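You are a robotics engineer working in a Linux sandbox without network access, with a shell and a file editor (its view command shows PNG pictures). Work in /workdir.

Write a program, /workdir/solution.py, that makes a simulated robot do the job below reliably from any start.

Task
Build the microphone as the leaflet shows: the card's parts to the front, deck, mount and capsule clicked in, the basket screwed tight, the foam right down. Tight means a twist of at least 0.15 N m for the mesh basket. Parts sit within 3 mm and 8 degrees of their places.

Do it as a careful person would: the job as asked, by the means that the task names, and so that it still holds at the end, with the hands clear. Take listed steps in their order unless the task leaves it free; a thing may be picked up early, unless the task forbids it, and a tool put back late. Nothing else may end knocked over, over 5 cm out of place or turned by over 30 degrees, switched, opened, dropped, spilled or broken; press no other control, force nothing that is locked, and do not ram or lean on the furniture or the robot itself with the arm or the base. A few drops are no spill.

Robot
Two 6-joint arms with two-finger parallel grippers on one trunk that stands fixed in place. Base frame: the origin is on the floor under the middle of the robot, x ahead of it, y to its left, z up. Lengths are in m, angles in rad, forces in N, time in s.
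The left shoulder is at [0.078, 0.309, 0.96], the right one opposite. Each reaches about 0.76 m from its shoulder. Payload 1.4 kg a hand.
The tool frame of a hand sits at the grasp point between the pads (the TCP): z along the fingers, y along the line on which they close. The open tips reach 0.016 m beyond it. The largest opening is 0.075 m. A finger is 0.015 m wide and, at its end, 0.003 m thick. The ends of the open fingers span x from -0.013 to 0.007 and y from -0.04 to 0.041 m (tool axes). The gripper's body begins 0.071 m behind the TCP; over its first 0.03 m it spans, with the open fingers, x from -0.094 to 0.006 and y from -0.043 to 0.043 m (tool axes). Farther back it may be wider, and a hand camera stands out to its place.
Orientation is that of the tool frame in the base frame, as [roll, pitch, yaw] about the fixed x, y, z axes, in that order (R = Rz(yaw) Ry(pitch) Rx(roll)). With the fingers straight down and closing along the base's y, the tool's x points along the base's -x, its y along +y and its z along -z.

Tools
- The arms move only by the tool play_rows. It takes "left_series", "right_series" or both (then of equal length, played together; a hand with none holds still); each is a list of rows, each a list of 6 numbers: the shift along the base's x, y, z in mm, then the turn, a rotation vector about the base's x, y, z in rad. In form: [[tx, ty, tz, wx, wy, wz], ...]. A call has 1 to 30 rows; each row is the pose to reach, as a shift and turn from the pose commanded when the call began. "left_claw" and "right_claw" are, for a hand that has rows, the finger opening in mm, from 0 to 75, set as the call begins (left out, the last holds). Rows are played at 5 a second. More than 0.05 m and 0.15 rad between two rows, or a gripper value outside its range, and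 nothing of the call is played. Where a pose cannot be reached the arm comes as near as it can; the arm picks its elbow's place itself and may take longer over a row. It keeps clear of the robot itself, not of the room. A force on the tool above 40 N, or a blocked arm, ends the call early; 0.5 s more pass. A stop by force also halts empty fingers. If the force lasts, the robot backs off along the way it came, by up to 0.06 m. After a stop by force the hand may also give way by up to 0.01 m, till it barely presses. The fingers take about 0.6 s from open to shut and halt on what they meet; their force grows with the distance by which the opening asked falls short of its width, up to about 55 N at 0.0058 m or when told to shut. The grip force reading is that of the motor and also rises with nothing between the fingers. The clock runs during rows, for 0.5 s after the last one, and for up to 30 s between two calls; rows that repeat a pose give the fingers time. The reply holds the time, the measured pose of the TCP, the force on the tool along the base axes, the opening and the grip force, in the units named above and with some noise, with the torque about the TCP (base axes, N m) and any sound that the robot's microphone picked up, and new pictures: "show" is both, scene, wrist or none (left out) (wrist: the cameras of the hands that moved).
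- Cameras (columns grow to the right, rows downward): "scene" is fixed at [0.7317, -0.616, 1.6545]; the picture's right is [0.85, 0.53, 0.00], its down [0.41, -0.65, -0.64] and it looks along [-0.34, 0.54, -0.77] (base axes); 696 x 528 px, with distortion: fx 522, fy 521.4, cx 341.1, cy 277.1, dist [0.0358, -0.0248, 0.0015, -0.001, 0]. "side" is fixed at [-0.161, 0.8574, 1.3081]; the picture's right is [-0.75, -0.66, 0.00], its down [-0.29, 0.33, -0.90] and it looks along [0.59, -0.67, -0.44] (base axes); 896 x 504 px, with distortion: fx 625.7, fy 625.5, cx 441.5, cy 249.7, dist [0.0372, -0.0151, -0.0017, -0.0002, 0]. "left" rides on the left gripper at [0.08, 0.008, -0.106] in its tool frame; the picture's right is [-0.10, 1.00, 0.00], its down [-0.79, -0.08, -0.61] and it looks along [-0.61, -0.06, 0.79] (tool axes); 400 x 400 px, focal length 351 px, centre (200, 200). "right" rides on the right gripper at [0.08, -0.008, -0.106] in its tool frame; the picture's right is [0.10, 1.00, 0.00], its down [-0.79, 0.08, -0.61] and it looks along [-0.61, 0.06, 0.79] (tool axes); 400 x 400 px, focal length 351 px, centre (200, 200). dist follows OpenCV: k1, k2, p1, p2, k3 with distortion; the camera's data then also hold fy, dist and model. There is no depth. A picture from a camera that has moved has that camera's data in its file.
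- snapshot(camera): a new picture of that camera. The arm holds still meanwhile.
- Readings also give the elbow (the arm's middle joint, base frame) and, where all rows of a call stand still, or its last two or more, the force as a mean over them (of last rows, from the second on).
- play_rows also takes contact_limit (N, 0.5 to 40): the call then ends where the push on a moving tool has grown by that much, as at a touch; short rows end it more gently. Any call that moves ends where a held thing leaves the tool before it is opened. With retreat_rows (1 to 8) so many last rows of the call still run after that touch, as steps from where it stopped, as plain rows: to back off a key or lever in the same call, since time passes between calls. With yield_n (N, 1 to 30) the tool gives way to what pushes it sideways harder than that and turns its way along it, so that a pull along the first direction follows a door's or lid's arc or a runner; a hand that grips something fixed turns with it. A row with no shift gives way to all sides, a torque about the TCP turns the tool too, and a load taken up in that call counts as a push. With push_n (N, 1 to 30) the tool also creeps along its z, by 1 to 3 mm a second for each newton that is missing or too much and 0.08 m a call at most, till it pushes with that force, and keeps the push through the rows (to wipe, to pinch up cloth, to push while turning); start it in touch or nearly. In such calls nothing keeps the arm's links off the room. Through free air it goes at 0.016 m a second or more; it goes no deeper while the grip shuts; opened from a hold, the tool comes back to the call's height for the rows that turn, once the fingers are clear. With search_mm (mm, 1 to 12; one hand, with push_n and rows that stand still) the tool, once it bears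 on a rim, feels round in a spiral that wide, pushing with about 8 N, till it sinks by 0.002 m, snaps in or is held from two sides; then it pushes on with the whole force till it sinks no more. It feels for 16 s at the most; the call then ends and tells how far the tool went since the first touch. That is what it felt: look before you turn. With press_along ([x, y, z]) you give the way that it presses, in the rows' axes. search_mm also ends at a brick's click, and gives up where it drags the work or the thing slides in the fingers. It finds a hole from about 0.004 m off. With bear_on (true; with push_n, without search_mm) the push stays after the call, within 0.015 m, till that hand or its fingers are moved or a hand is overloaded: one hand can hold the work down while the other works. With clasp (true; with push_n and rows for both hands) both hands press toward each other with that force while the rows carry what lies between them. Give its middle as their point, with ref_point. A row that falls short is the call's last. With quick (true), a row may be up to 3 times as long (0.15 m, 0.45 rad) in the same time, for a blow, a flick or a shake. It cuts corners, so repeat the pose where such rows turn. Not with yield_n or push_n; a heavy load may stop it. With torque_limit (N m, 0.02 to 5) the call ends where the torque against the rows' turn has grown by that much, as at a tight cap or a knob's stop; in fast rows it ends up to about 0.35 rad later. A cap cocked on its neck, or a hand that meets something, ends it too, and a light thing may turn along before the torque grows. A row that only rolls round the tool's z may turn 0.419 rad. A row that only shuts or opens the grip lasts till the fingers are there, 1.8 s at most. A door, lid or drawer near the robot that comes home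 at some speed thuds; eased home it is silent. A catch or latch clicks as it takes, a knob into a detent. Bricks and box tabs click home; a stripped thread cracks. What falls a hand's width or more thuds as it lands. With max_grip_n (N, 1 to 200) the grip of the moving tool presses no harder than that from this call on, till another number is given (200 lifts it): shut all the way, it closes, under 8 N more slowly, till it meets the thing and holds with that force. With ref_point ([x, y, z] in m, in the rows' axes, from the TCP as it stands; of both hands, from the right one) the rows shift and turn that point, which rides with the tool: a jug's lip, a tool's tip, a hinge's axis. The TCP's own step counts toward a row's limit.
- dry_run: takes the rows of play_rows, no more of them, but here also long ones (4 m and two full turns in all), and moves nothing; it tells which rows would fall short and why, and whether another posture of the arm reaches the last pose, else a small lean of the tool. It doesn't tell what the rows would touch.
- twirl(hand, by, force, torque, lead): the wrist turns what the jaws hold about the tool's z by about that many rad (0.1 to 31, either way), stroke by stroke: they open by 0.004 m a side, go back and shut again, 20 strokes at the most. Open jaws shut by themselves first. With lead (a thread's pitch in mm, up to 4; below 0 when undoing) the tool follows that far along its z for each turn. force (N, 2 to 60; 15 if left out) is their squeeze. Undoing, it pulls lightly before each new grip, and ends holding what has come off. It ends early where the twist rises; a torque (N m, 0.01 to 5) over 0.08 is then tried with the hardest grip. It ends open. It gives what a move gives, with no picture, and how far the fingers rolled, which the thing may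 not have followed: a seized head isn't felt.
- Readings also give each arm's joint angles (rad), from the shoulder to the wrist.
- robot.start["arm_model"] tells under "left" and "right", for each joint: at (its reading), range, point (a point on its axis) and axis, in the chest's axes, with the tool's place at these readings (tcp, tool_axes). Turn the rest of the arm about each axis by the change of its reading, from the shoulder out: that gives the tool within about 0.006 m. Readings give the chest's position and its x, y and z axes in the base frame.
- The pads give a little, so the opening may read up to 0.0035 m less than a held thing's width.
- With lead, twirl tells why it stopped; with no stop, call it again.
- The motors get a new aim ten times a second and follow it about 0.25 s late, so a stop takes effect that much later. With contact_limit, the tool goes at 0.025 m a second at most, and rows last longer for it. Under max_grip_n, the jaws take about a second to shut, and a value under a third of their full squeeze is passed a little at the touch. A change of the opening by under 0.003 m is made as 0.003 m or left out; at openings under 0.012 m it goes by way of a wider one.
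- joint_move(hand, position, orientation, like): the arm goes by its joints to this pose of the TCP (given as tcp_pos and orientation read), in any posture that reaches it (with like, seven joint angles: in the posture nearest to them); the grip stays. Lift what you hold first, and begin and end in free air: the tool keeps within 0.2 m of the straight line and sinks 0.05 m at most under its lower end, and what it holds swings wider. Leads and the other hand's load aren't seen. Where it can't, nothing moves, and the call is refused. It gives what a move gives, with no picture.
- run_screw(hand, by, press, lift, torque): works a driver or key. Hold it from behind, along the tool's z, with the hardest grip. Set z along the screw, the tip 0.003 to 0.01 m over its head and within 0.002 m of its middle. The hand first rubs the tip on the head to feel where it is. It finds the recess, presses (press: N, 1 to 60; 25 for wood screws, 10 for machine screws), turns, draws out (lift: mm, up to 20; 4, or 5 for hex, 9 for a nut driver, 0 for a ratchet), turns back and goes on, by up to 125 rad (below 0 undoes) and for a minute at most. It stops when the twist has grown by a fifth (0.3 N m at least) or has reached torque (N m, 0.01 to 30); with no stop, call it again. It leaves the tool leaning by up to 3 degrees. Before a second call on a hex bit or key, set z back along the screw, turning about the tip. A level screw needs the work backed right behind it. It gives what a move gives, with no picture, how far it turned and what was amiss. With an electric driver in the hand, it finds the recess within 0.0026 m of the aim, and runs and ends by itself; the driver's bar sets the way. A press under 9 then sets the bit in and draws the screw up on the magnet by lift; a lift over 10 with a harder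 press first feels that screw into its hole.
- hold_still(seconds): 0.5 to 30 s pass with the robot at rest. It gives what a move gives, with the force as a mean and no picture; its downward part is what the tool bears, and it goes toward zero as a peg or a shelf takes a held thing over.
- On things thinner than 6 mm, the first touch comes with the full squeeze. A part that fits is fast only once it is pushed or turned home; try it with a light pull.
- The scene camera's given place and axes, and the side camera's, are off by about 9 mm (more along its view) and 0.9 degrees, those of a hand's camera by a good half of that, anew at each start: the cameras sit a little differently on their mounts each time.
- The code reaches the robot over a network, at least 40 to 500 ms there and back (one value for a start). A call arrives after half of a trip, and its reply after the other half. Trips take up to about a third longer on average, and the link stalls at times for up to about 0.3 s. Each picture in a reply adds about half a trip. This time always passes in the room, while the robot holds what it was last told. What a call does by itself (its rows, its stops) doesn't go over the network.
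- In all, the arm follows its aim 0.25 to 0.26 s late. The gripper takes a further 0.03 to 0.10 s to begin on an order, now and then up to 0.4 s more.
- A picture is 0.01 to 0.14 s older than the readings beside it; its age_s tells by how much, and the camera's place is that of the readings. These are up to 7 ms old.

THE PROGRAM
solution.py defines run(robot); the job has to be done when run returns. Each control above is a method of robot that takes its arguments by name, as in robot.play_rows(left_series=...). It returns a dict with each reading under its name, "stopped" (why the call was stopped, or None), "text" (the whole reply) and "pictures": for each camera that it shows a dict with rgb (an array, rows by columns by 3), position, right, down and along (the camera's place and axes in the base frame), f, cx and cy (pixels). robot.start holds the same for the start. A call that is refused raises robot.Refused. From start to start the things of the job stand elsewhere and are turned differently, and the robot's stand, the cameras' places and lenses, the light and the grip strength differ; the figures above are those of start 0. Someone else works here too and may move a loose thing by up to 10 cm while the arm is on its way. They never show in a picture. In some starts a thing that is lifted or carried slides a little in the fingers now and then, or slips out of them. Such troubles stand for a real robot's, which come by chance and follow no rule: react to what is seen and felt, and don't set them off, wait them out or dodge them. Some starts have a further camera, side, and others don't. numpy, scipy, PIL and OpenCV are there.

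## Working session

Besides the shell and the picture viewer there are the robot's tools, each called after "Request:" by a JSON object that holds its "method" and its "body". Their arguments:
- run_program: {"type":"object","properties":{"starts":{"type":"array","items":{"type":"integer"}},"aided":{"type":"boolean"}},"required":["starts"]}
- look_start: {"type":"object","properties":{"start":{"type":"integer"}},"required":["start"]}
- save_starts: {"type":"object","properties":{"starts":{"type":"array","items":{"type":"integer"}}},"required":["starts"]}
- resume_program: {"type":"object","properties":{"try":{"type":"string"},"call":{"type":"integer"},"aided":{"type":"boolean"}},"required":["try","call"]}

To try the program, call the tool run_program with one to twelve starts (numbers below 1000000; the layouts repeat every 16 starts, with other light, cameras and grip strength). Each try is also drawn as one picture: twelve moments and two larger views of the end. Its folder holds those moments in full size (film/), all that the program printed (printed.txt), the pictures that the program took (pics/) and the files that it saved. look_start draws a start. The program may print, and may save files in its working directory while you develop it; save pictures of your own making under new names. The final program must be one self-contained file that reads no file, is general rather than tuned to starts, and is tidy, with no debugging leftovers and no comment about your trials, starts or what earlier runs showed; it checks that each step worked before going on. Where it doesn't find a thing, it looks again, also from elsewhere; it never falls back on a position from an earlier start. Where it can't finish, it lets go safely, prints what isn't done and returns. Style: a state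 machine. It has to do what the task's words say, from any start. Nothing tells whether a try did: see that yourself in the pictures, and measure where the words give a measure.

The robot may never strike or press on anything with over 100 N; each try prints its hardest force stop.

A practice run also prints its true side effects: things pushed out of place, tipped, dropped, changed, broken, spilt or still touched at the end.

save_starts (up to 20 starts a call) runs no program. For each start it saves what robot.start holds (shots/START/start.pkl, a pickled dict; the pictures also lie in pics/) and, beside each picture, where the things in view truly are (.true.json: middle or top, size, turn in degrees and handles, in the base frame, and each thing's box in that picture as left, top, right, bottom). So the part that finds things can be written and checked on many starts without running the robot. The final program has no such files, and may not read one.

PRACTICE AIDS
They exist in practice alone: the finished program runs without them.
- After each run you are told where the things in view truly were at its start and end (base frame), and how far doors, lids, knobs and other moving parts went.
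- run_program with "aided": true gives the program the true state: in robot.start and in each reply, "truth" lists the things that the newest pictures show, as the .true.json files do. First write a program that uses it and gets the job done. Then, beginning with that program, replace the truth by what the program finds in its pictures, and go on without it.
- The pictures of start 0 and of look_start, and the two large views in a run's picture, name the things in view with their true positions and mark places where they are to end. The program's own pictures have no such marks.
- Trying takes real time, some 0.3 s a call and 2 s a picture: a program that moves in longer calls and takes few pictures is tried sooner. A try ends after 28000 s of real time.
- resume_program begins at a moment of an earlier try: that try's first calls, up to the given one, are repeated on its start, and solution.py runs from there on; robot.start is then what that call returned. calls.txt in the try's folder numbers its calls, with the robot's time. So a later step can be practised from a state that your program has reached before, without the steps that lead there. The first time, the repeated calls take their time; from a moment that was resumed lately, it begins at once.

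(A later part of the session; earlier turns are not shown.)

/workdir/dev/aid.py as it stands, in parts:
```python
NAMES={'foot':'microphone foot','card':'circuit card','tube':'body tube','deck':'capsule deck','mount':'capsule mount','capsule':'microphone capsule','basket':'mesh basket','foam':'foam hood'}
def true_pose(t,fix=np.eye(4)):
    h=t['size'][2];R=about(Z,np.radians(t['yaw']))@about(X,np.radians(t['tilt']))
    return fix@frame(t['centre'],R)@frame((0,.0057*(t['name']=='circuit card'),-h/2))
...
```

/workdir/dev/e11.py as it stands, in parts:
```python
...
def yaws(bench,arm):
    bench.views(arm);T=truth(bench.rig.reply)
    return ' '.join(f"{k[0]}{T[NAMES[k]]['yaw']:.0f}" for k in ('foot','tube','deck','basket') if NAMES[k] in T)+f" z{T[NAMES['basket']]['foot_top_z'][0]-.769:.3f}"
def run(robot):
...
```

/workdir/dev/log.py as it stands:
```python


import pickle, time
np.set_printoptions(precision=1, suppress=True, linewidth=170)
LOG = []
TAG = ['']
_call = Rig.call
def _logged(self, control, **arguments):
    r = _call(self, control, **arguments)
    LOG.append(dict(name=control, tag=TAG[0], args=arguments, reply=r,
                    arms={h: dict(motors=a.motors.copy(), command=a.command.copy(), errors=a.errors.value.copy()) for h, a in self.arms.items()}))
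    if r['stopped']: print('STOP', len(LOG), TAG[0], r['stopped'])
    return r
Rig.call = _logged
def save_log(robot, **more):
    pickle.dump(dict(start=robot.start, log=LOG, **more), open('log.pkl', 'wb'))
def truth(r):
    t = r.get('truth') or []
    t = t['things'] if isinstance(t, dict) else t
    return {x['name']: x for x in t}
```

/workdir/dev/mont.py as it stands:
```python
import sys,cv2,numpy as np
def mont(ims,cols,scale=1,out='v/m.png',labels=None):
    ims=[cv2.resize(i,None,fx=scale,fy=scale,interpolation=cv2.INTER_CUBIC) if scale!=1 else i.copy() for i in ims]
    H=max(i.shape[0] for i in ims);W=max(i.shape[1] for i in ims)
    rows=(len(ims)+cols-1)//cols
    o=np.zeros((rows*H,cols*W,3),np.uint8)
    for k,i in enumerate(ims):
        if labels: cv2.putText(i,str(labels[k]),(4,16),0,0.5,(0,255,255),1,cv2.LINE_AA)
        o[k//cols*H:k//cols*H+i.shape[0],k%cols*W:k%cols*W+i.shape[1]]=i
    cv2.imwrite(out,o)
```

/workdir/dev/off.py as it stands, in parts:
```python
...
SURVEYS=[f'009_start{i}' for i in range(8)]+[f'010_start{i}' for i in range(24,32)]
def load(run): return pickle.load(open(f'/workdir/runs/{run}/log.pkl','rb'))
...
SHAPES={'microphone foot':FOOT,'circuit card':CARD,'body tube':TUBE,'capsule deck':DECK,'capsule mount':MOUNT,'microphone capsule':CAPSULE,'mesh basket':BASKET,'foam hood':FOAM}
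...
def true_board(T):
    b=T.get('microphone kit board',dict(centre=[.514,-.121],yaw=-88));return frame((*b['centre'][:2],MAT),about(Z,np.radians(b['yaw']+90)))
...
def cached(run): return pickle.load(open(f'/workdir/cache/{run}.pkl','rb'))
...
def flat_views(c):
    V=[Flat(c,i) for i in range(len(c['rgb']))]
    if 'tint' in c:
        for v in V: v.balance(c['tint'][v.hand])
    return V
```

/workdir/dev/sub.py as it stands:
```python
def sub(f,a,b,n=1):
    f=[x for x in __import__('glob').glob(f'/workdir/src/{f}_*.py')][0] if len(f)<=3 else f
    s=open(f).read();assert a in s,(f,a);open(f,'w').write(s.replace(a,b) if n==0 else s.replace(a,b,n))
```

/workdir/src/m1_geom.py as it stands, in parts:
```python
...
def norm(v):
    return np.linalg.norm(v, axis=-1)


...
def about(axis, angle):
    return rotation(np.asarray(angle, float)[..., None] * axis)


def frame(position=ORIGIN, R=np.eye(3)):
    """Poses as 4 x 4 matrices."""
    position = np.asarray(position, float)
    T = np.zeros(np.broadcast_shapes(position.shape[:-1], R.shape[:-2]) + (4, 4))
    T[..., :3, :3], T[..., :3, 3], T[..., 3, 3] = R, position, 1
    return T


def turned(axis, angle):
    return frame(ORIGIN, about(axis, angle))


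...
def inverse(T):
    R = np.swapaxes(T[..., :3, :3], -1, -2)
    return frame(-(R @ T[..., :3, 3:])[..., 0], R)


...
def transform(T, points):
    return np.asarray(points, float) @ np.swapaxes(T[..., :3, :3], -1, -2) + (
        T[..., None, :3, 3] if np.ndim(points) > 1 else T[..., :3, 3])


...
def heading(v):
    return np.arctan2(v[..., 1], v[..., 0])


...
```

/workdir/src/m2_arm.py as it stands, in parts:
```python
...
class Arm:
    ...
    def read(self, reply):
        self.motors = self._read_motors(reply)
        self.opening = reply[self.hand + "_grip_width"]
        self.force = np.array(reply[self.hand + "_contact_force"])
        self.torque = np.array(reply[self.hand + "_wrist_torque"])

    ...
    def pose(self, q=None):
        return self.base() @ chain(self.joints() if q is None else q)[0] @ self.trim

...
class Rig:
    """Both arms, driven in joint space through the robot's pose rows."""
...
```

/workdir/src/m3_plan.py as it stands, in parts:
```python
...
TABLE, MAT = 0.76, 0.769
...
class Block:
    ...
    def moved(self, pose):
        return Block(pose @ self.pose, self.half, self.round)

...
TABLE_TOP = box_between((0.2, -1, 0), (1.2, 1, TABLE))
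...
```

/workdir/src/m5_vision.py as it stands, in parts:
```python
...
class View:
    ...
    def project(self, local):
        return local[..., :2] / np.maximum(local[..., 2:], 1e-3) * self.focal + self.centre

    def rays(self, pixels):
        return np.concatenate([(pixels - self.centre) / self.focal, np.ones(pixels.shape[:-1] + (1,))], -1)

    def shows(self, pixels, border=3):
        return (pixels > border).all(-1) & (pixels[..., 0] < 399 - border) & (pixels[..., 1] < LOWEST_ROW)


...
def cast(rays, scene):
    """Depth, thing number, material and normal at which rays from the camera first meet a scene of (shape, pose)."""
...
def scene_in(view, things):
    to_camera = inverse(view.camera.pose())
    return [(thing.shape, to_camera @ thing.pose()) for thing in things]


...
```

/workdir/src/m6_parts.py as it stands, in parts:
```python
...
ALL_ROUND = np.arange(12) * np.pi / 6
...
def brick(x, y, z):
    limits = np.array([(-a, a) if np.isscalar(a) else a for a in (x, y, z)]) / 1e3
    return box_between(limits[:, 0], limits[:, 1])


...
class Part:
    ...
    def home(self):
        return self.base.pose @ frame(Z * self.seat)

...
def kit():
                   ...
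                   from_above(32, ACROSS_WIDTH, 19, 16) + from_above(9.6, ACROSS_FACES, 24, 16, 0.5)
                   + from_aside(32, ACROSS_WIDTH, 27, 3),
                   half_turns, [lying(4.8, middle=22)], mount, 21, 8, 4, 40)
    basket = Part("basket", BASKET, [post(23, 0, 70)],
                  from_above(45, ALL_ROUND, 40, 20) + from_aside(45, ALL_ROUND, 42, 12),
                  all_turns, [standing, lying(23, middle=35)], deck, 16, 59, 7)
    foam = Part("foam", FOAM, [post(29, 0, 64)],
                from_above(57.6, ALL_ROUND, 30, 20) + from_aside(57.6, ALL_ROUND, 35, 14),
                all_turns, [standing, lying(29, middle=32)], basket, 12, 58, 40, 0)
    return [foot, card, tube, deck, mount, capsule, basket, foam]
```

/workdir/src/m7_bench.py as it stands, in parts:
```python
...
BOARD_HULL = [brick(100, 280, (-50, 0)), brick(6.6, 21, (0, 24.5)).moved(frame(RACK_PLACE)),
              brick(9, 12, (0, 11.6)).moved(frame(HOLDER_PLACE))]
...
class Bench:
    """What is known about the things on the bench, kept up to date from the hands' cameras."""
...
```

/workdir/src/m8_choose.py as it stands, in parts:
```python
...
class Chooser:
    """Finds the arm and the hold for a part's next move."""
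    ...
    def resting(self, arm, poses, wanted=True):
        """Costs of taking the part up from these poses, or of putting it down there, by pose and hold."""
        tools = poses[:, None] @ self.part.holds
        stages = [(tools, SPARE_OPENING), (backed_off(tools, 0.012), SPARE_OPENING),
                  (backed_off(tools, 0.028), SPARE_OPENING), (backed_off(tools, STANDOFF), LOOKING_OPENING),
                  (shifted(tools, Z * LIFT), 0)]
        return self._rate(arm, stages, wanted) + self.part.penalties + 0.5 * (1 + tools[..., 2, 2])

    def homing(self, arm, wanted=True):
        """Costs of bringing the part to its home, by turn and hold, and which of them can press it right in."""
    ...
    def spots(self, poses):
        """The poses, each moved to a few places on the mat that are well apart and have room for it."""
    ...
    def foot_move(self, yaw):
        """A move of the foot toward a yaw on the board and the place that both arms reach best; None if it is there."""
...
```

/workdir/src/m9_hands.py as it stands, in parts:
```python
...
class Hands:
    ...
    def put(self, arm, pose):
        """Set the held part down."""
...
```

```bash
cd /workdir
python3 - <<'E'
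exec(open('dev/sub.py').read())
sub('m6','basket, 12, 58, 40, 0)','basket, 16, 54, 45, 0)')
E
cat > dev/t19.py <<'E'
exec(open('dev/off.py').read());exec(open('dev/log.py').read());exec(open('dev/aid.py').read())
class R: pass
def setup(k):
    c=cached(SURVEYS[k]);r=R();r.start=pickle.load(open(f'shots/{k}/start.pkl','rb'));rig=Rig(r);bench=Bench(rig);T=c['T'];bench.board=true_board(T)
    for p in bench.parts: p.pose=true_pose(T[NAMES[p.name]])
    lf=T['microphone leaflet'];L=frame((*lf['centre'][:2],TABLE),about(Z,np.radians(lf['yaw']+90)))
    bench.furniture=[TABLE_TOP,*(b.moved(bench.board) for b in BOARD_HULL),brick((135,500),600,(-50,65)).moved(bench.board),brick(100,215,(0,270)).moved(L)]
    return bench,T
if __name__=='__main__':
  for k,name in ((1,'basket'),(7,'basket'),(6,'capsule'),(8,'capsule'),(15,'capsule'),(2,'tube'),(13,'tube'),(5,'tube')):
    bench,T=setup(k);foot=bench.foot
    for _ in range(3):
        plan=Chooser(bench,foot).foot_move(np.pi/2*(-1 if bench.parts[1].pose[2,2]>.9 else 1))
        if not plan: break
        foot.pose=plan.goal
    for p in bench.parts[1:]:
        if p.name==name: break
        p.pose=p.home();bench.built.append(p)
    ch=Chooser(bench,p);print(k,name,'at',transform(p.pose,p.shape.centre)*100,'up',heading(p.pose[:2,2])*57.3//1,'board',bench.board[:2,3]*100,'foot',foot.pose[:2,3]*100,heading(foot.pose[:2,0])*57.3//1,'leaflet',np.array(T['microphone leaflet']['centre'][:2])*100)
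    for arm in ch.arms:
        t=ch.resting(arm,p.pose[None])[0];h=ch.homing(arm)[0].min(0)
        f=lambda m:sorted(set((round(np.degrees(a)),round(w*1e3)) for a,w in zip(p.tilts[m],p.widths[m])))
        print('  ',arm.hand,'take',f(np.isfinite(t)),'\n        home',f(np.isfinite(h)))
E
python3 dev/t19.py
```

```text
1 basket at [ 57.3 -11.4  79.2] up 9.0 board [52.3  0.3] foot [48.8  0.4] 88.0 leaflet [53.9 55.8]
   left take [] 
        home [(40, 45), (50, 45), (60, 45), (70, 45), (80, 45), (90, 45)]
   right take [(110, 45)] 
        home [(40, 45), (50, 45), (60, 45), (70, 45), (80, 45), (90, 45)]
7 basket at [ 56.1 -14.9  79.2] up 72.0 board [51.3 -3.5] foot [49.3 -5.2] 92.0 leaflet [53.6 47.9]
   left take [] 
        home [(40, 45), (50, 45), (60, 45), (70, 45), (80, 45), (90, 45)]
   right take [(110, 45)] 
        home [(30, 45), (40, 45), (50, 45), (60, 45), (70, 45), (80, 45), (90, 45)]
6 capsule at [ 41.9 -12.5  77.4] up 44.0 board [45.4  3.8] foot [42.   0.5] -90.0 leaflet [45.4 59.2]
   left take [] 
        home [(20, 32), (30, 10), (30, 32), (40, 10), (40, 32), (50, 10), (50, 32), (60, 32), (70, 32), (80, 32), (90, 32)]
   right take [] 
        home [(20, 32), (30, 10), (30, 32), (40, 10), (40, 32), (50, 10), (50, 32), (60, 32), (70, 32), (80, 32), (90, 32)]
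8 capsule at [ 39.8 -31.   77.4] up 150.0 board [ 46.  -15.5] foot [ 42.5 -12.3] 90.0 leaflet [48.6 38.1]
   left take [] 
        home [(40, 10), (50, 10), (50, 32), (60, 32), (70, 32), (80, 32), (90, 32)]
   right take [] 
        home [(20, 10), (20, 32), (30, 10), (30, 32), (40, 10), (40, 32), (50, 10), (50, 32), (60, 32), (70, 32), (80, 32), (90, 32)]
15 capsule at [42.6 -7.3 77.4] up -15.0 board [46.  3.] foot [42.5  3.1] -92.0 leaflet [47.  62.2]
   left take [] 
        home [(20, 32), (30, 10), (30, 32), (40, 10), (40, 32), (50, 10), (50, 32), (60, 32), (70, 32), (80, 32), (90, 32)]
   right take [] 
        home [(30, 10), (30, 32), (40, 10), (40, 32), (50, 10), (50, 32), (60, 32), (70, 32), (80, 32), (90, 32)]
2 tube at [54.  36.2 78.6] up -92.0 board [44.9 -0.2] foot [41.4 -0.2] -91.0 leaflet [46.5 57.4]
   left take [] 
        home [(20, 46), (30, 46), (40, 46), (50, 46), (60, 46), (70, 46), (80, 46), (110, 46)]
   right take [] 
        home [(20, 46), (30, 46), (40, 46), (50, 46), (60, 46), (70, 46), (80, 46), (110, 46)]
13 tube at [40.5 39.1 78.5] up 94.0 board [41.9  4.6] foot [38.4  1.4] 90.0 leaflet [41. 62.]
   left take [] 
        home [(10, 46), (20, 46), (30, 46), (40, 46), (50, 46), (60, 46), (70, 46), (80, 46), (110, 46)]
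   right take [] 
        home [(20, 46), (30, 46), (40, 46), (50, 46), (60, 46), (70, 46), (80, 46), (110, 46)]
5 tube at [53.8 40.8 78.5] up -108.0 board [48.4  5.7] foot [44.9  4.1] 90.0 leaflet [48.5 64.9]
   left take [(50, 46), (60, 46)] 
        home [(20, 46), (30, 46), (40, 46), (50, 46), (60, 46), (70, 46), (80, 46), (110, 46)]
   right take [] 
        home [(30, 46), (40, 46), (50, 46), (60, 46), (70, 46), (80, 46), (110, 46)]
```

```bash
cd /workdir; cat > dev/t20.py <<'E'
exec(open('dev/off.py').read())
def crops(k,name,half,n=1,size=300):
    c=cached(SURVEYS[k]);V=flat_views(c);P=transform(c['fix'],c['T'][name]['centre']);out=[]
    for v in V:
        loc=transform(inverse(v.camera.pose()),P);px=v.project(loc)
        if loc[2]>0 and v.shows(px,25) and cast(v.rays(px[None]),scene_in(v,v.fing))[1][0]<0: out.append((loc[2],v,px))
    out.sort(key=lambda x:x[0]);ims=[]
    for z,v,px in out[:n]:
        h=int(half/z*351);im=cv2.copyMakeBorder((255*(v.rgb[...,::-1]/255.)**.7).astype(np.uint8),*[400]*4,cv2.BORDER_CONSTANT);u,w=px.astype(int)+400
        ims.append(cv2.resize(cv2.rotate(im[w-h:w+h,u-h:u+h],cv2.ROTATE_180),(size,size),interpolation=cv2.INTER_CUBIC))
    return ims
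if __name__=='__main__':
    L=[(6,'microphone capsule',.05),(8,'microphone capsule',.05),(15,'microphone capsule',.05),(14,'circuit card',.06),(2,'body tube',.11),(13,'body tube',.11),(5,'body tube',.11),(8,'body tube',.09),(9,'foam hood',.09),(13,'foam hood',.09),(4,'body tube',.1),(15,'body tube',.1)]
    ims=[];lab=[]
    for k,n,h in L:
        r=crops(k,n,h);ims+=r;lab+=[k]*len(r)
    mont(ims,4,1,'v/a.png',lab)
E
python3 dev/t20.py
```

```text
(no output)
```

View /workdir/v/a.png

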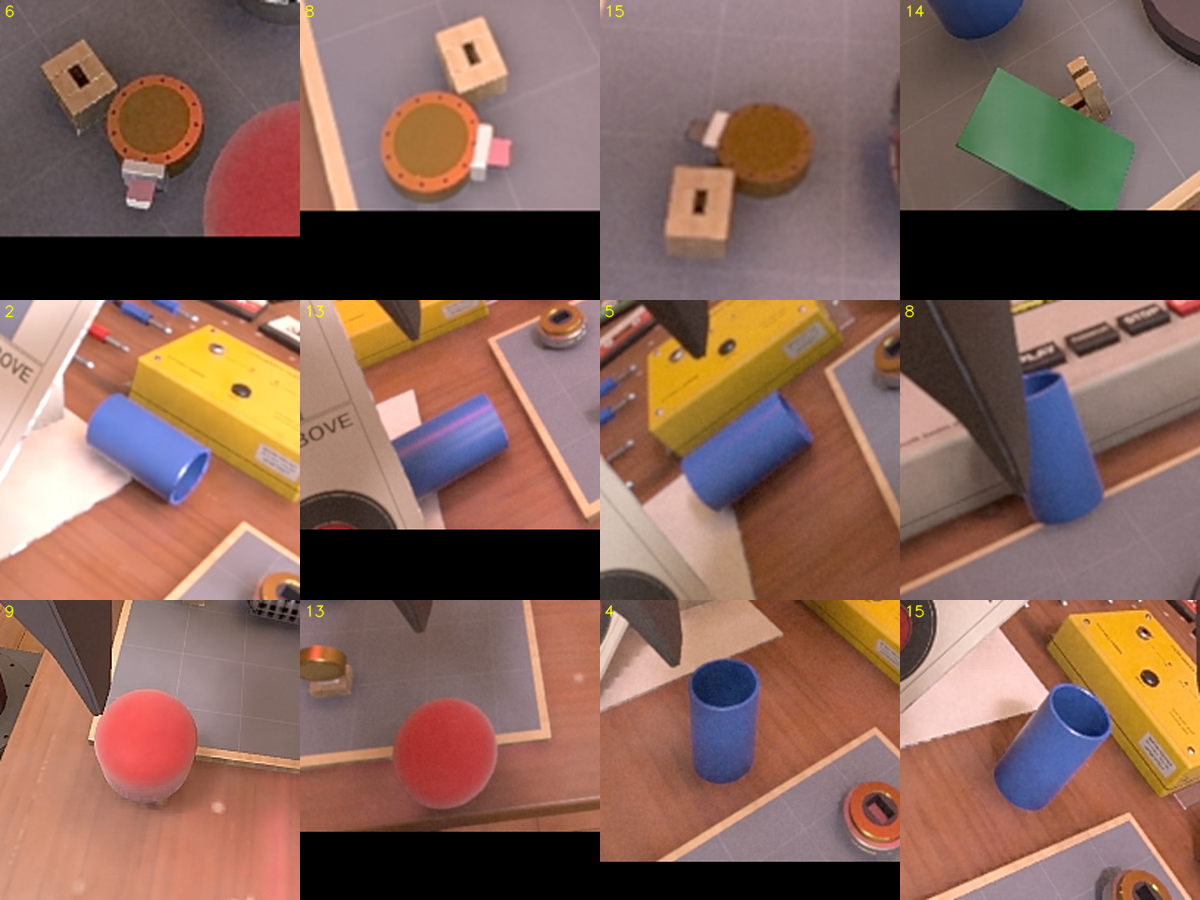

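```bash
cd /workdir; python3 - <<'E'
exec(open('dev/off.py').read())
for k,run in enumerate(SURVEYS):
    T=cached(run)['T'];b=true_board(T)[:3,3];out=[]
    for n,t in T.items():
        if 'size' not in t or n in SHAPES or 'board' in n: continue
        R=about(Z,np.radians(t['yaw']));h=np.abs(R[:2,:2])@np.array(t['size'][:2])/2;c=np.array(t['centre'][:2])
        if c[0]-h[0]<b[0]+.21 and abs(c[1]-b[1])-h[1]<.5: out.append(f"{n.replace('microphone ','')[:9]} x{(c[0]-h[0]-b[0])*1e3:.0f} y{(c[1]-h[1]-b[1])*1e3:.0f}..{(c[1]+h[1]-b[1])*1e3:.0f} z{t['foot_top_z'][1]*1e3:.0f} a{t['yaw']:.0f}")
    print(k,'bx%.0f'%(b[0]*1e3),'|'.join(out))
print(sorted({(t['foot_top_z'][1],n) for run in SURVEYS for n,t in cached(run)['T'].items() if 'size' in t and t['foot_top_z'][1]>.85 and n not in SHAPES}))
E
python3 - <<'E'
exec(open('/workdir/dev/off.py').read())
ims=[]
for k in (2,13,5):
    c=cached(SURVEYS[k]);V=flat_views(c);P=np.array(c['T']['microphone leaflet']['centre'])+[0,-.2,-.05]
    best=min(V,key=lambda v:norm(v.project(transform(inverse(v.camera.pose()),P))-(200,150)))
    ims.append(cv2.rotate((255*(best.rgb[...,::-1]/255.)**.7).astype(np.uint8),cv2.ROTATE_180))
mont(ims,3,1,'/workdir/v/a.png')
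E
```

```text
0 bx514 leaflet x-109 y411..843 z1025 a-86|disc writ x136 y-409..-239 z817 a-90
1 bx523 leaflet x-88 y342..768 z1025 a-88|red test  x140 y456..470 z776 a180|disc writ x127 y-483..-313 z817 a-90
2 bx449 leaflet x-95 y360..792 z1025 a-94|disc writ x151 y-428..-258 z817 a-90
3 bx402 leaflet x-73 y372..796 z1025 a-89|disc writ x148 y-396..-226 z817 a-90
4 bx402 leaflet x-93 y414..838 z1025 a-89|disc writ x148 y-395..-225 z817 a-90
5 bx484 leaflet x-106 y377..807 z1025 a-87|cassette  x116 y-204..200 z828 a-90|disc writ x116 y-437..-267 z817 a-90
6 bx454 leaflet x-104 y341..767 z1025 a-88|disc writ x146 y-418..-248 z817 a-90
7 bx513 leaflet x-84 y299..729 z1025 a-87|disc writ x137 y-445..-275 z817 a-90
8 bx460 leaflet x-74 y324..748 z1025 a-89|disc writ x140 y-425..-255 z817 a-90
9 bx475 leaflet x-122 y424..844 z1025 a-90|disc writ x125 y-377..-207 z817 a-90|drum samp x125 y-777..-477 z805 a-90
10 bx511 leaflet x-81 y394..824 z1025 a-87|cassette  x139 y-184..220 z828 a-90|disc writ x139 y-417..-247 z817 a-90
11 bx460 leaflet x-111 y353..773 z1025 a-90|cassette  x140 y-192..212 z828 a-90|disc writ x140 y-425..-255 z817 a-90
12 bx509 leaflet x-81 y338..768 z1025 a-93|disc writ x141 y-464..-294 z817 a-90
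13 bx419 leaflet x-113 y361..787 z1025 a-92|disc writ x131 y-426..-256 z817 a-90
14 bx407 leaflet x-105 y420..856 z1025 a-95|cassette  x143 y-146..258 z828 a-90|disc writ x143 y-379..-209 z817 a-90
15 bx460 leaflet x-97 y377..807 z1025 a-87|disc writ x140 y-410..-240 z817 a-90
[(1.025, 'microphone leaflet')]
```

View /workdir/v/a.png

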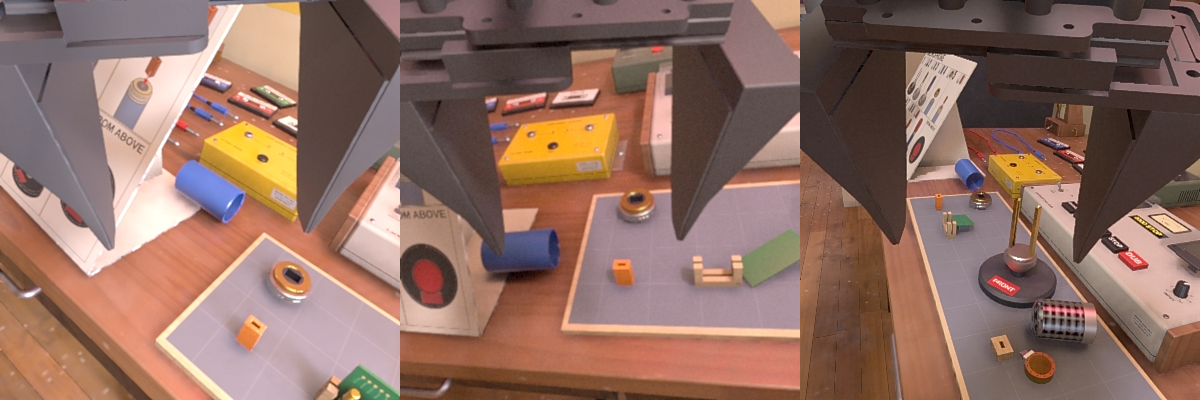

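```bash
cd /workdir; cat > dev/t21.py <<'E'
__name__='x';exec(open('dev/t19.py').read())
for k,name in ((1,'basket'),(7,'basket')):
    bench,T=setup(k);foot=bench.foot
    for _ in range(3):
        plan=Chooser(bench,foot).foot_move(np.pi/2)
        if not plan: break
        foot.pose=plan.goal
    for p in bench.parts[1:]:
        if p.name==name: break
        p.pose=p.home();bench.built.append(p)
    ch=Chooser(bench,p);poses=ch.spots(turned(Z,ALL_ROUND)@p.rests[1]);onward=np.full(len(poses),np.inf)
    for arm in ch.arms:
        homing=ch.homing(arm)[0].min(0);onward=np.minimum(onward,(ch.resting(arm,poses,np.isfinite(homing))+homing).min(1))
    arm=ch.arms[1];t=ch.resting(arm,p.pose[None])[0];put=ch.resting(arm,poses,np.isfinite(t)).min(1)
    up=np.round(heading(poses[:,:2,2])*57.3)
    for u in np.unique(up): print(k,u,'n',(up==u).sum(),'onward',np.isfinite(onward[up==u]).sum(),'put',np.isfinite(put[up==u]).sum(),end=' | ')
    print(poses[up==up[0]][:,:2,3]*100)
E
python3 dev/t21.py; python3 - <<'E'
import cv2,numpy as np,json
ims=[]
for k in (13,2,9):
    im=cv2.imread(f'/workdir/shots/{k}/pics/000_scene.png');t=json.load(open(f'/workdir/shots/{k}/pics/000_scene.true.json'));t=t['things'] if isinstance(t,dict) else t
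    L=[x for x in t if 'leaflet' in x['name']][0];print(L)
    l,tp,r,b=map(int,L['box']);c=((l+r)//2,(tp+b)//2);im=cv2.copyMakeBorder(im,200,200,200,200,0)
    ims.append(cv2.resize(im[c[1]+70:c[1]+330,c[0]+100:c[0]+300],None,fx=2,fy=2,interpolation=cv2.INTER_CUBIC))
cv2.imwrite('/workdir/v/a.png',np.hstack(ims))
E
```

```text
1 -150.0 n 5 onward 5 put 0 | 1 -120.0 n 3 onward 2 put 0 | 1 -90.0 n 8 onward 5 put 0 | 1 -60.0 n 5 onward 1 put 0 | 1 -30.0 n 4 onward 1 put 1 | 1 -0.0 n 4 onward 1 put 1 | 1 30.0 n 5 onward 1 put 2 | 1 60.0 n 4 onward 1 put 1 | 1 90.0 n 8 onward 4 put 0 | 1 120.0 n 5 onward 3 put 0 | 1 150.0 n 4 onward 4 put 0 | 1 180.0 n 4 onward 4 put 0 | [[ 57.9  -6.4]
 [ 55.7  15.7]
 [ 55.9  21.7]
 [ 57.7 -12.4]
 [ 57.5 -18.4]
 [ 47.1  26. ]
 [ 58.5   9.6]
 [ 58.3   3.6]]
7 -150.0 n 5 onward 4 put 0 | 7 -120.0 n 4 onward 2 put 0 | 7 -90.0 n 8 onward 2 put 0 | 7 -60.0 n 5 onward 0 put 1 | 7 -30.0 n 4 onward 0 put 1 | 7 -0.0 n 4 onward 1 put 1 | 7 30.0 n 5 onward 0 put 2 | 7 60.0 n 4 onward 0 put 1 | 7 90.0 n 8 onward 3 put 0 | 7 120.0 n 5 onward 2 put 0 | 7 150.0 n 4 onward 1 put 0 | 7 180.0 n 4 onward 2 put 0 | [[ 53.9  12.1]
 [ 53.7  18.1]
 [ 50.5  22. ]
 [ 56.5  22.2]
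 [ 57.8 -13.8]
 [ 44.5  21.8]
 [ 58.1 -21.8]
 [ 57.    8.2]]
{'name': 'microphone leaflet', 'centre': [0.41, 0.62, 0.893], 'size': [0.42, 0.193, 0.265], 'yaw': -92.0, 'tilt': 0, 'foot_top_z': [0.76, 1.025], 'box': [-41, 84, 218, 267]}
{'name': 'microphone leaflet', 'centre': [0.465, 0.574, 0.893], 'size': [0.42, 0.193, 0.265], 'yaw': -94.0, 'tilt': 0, 'foot_top_z': [0.76, 1.025], 'box': [113, 126, 279, 277]}Traceback (most recent call last):
  File "<stdin>", line 5, in <module>
IndexError: list index out of range
```

View /workdir/v/a.png

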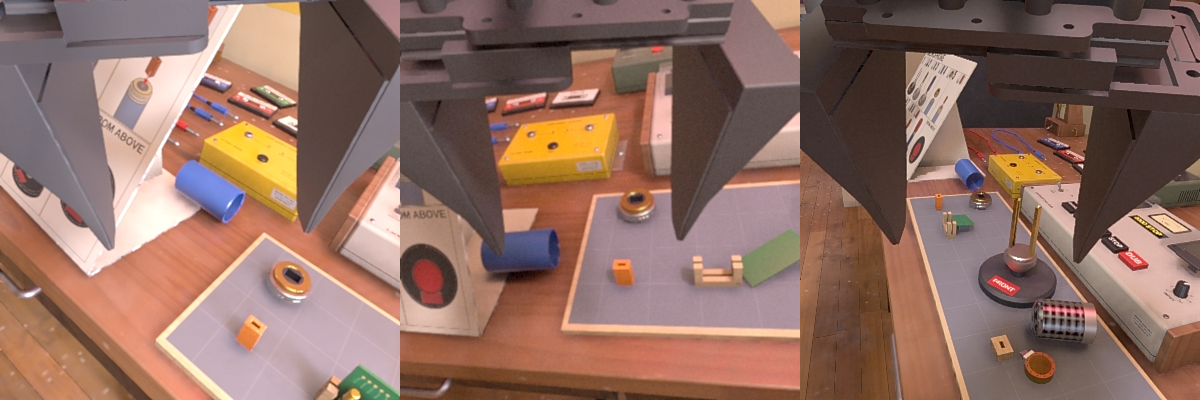

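```bash
cd /workdir && wc -l src/*.py dev/*.py && cat b.sh
```

```text
   161 src/m1_geom.py
   199 src/m2_arm.py
   189 src/m3_plan.py
   128 src/m4_shapes.py
   324 src/m5_vision.py
   103 src/m6_parts.py
    98 src/m7_bench.py
   156 src/m8_choose.py
   184 src/m9_hands.py
    80 dev/aid.py
    40 dev/base0.py
    94 dev/cal0.py
    32 dev/e1.py
    30 dev/e10.py
    28 dev/e11.py
    28 dev/e2.py
    49 dev/e3.py
    32 dev/e4.py
    56 dev/e5.py
    18 dev/e6.py
    49 dev/e7.py
    76 dev/e8.py
    40 dev/e9.py
    25 dev/fake.py
    48 dev/kin0.py
    20 dev/log.py
    10 dev/mont.py
    91 dev/off.py
     9 dev/show.py
     3 dev/sub.py
    31 dev/t1.py
    64 dev/t10.py
    17 dev/t11.py
    12 dev/t12.py
    22 dev/t13.py
    22 dev/t14.py
    13 dev/t15.py
    15 dev/t16.py
    23 dev/t17.py
     9 dev/t18.py
    23 dev/t19.py
     7 dev/t2.py
    17 dev/t20.py
    17 dev/t21.py
    17 dev/t3.py
    21 dev/t4.py
    12 dev/t5.py
     8 dev/t6.py
    10 dev/t7.py
    27 dev/t8.py
    11 dev/t9.py
  2798 total
#!/bin/bash
# usage: b.sh dev/eN.py [statefile]
cd /workdir; cat src/m*.py dev/log.py dev/aid.py > solution.py
if [ -n "$2" ]; then python3 -c "
import base64,sys,pickle;b=open('$2','rb').read();print('import base64\nSTATE=pickle.loads(base64.b64decode(%r))'%base64.b64encode(b));print('calls',pickle.loads(b)['calls'],file=sys.stderr)" >> solution.py; else echo "STATE=None" >> solution.py; fi
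cat $1 >> solution.py; python3 -c "exec(open('solution.py').read())"
```

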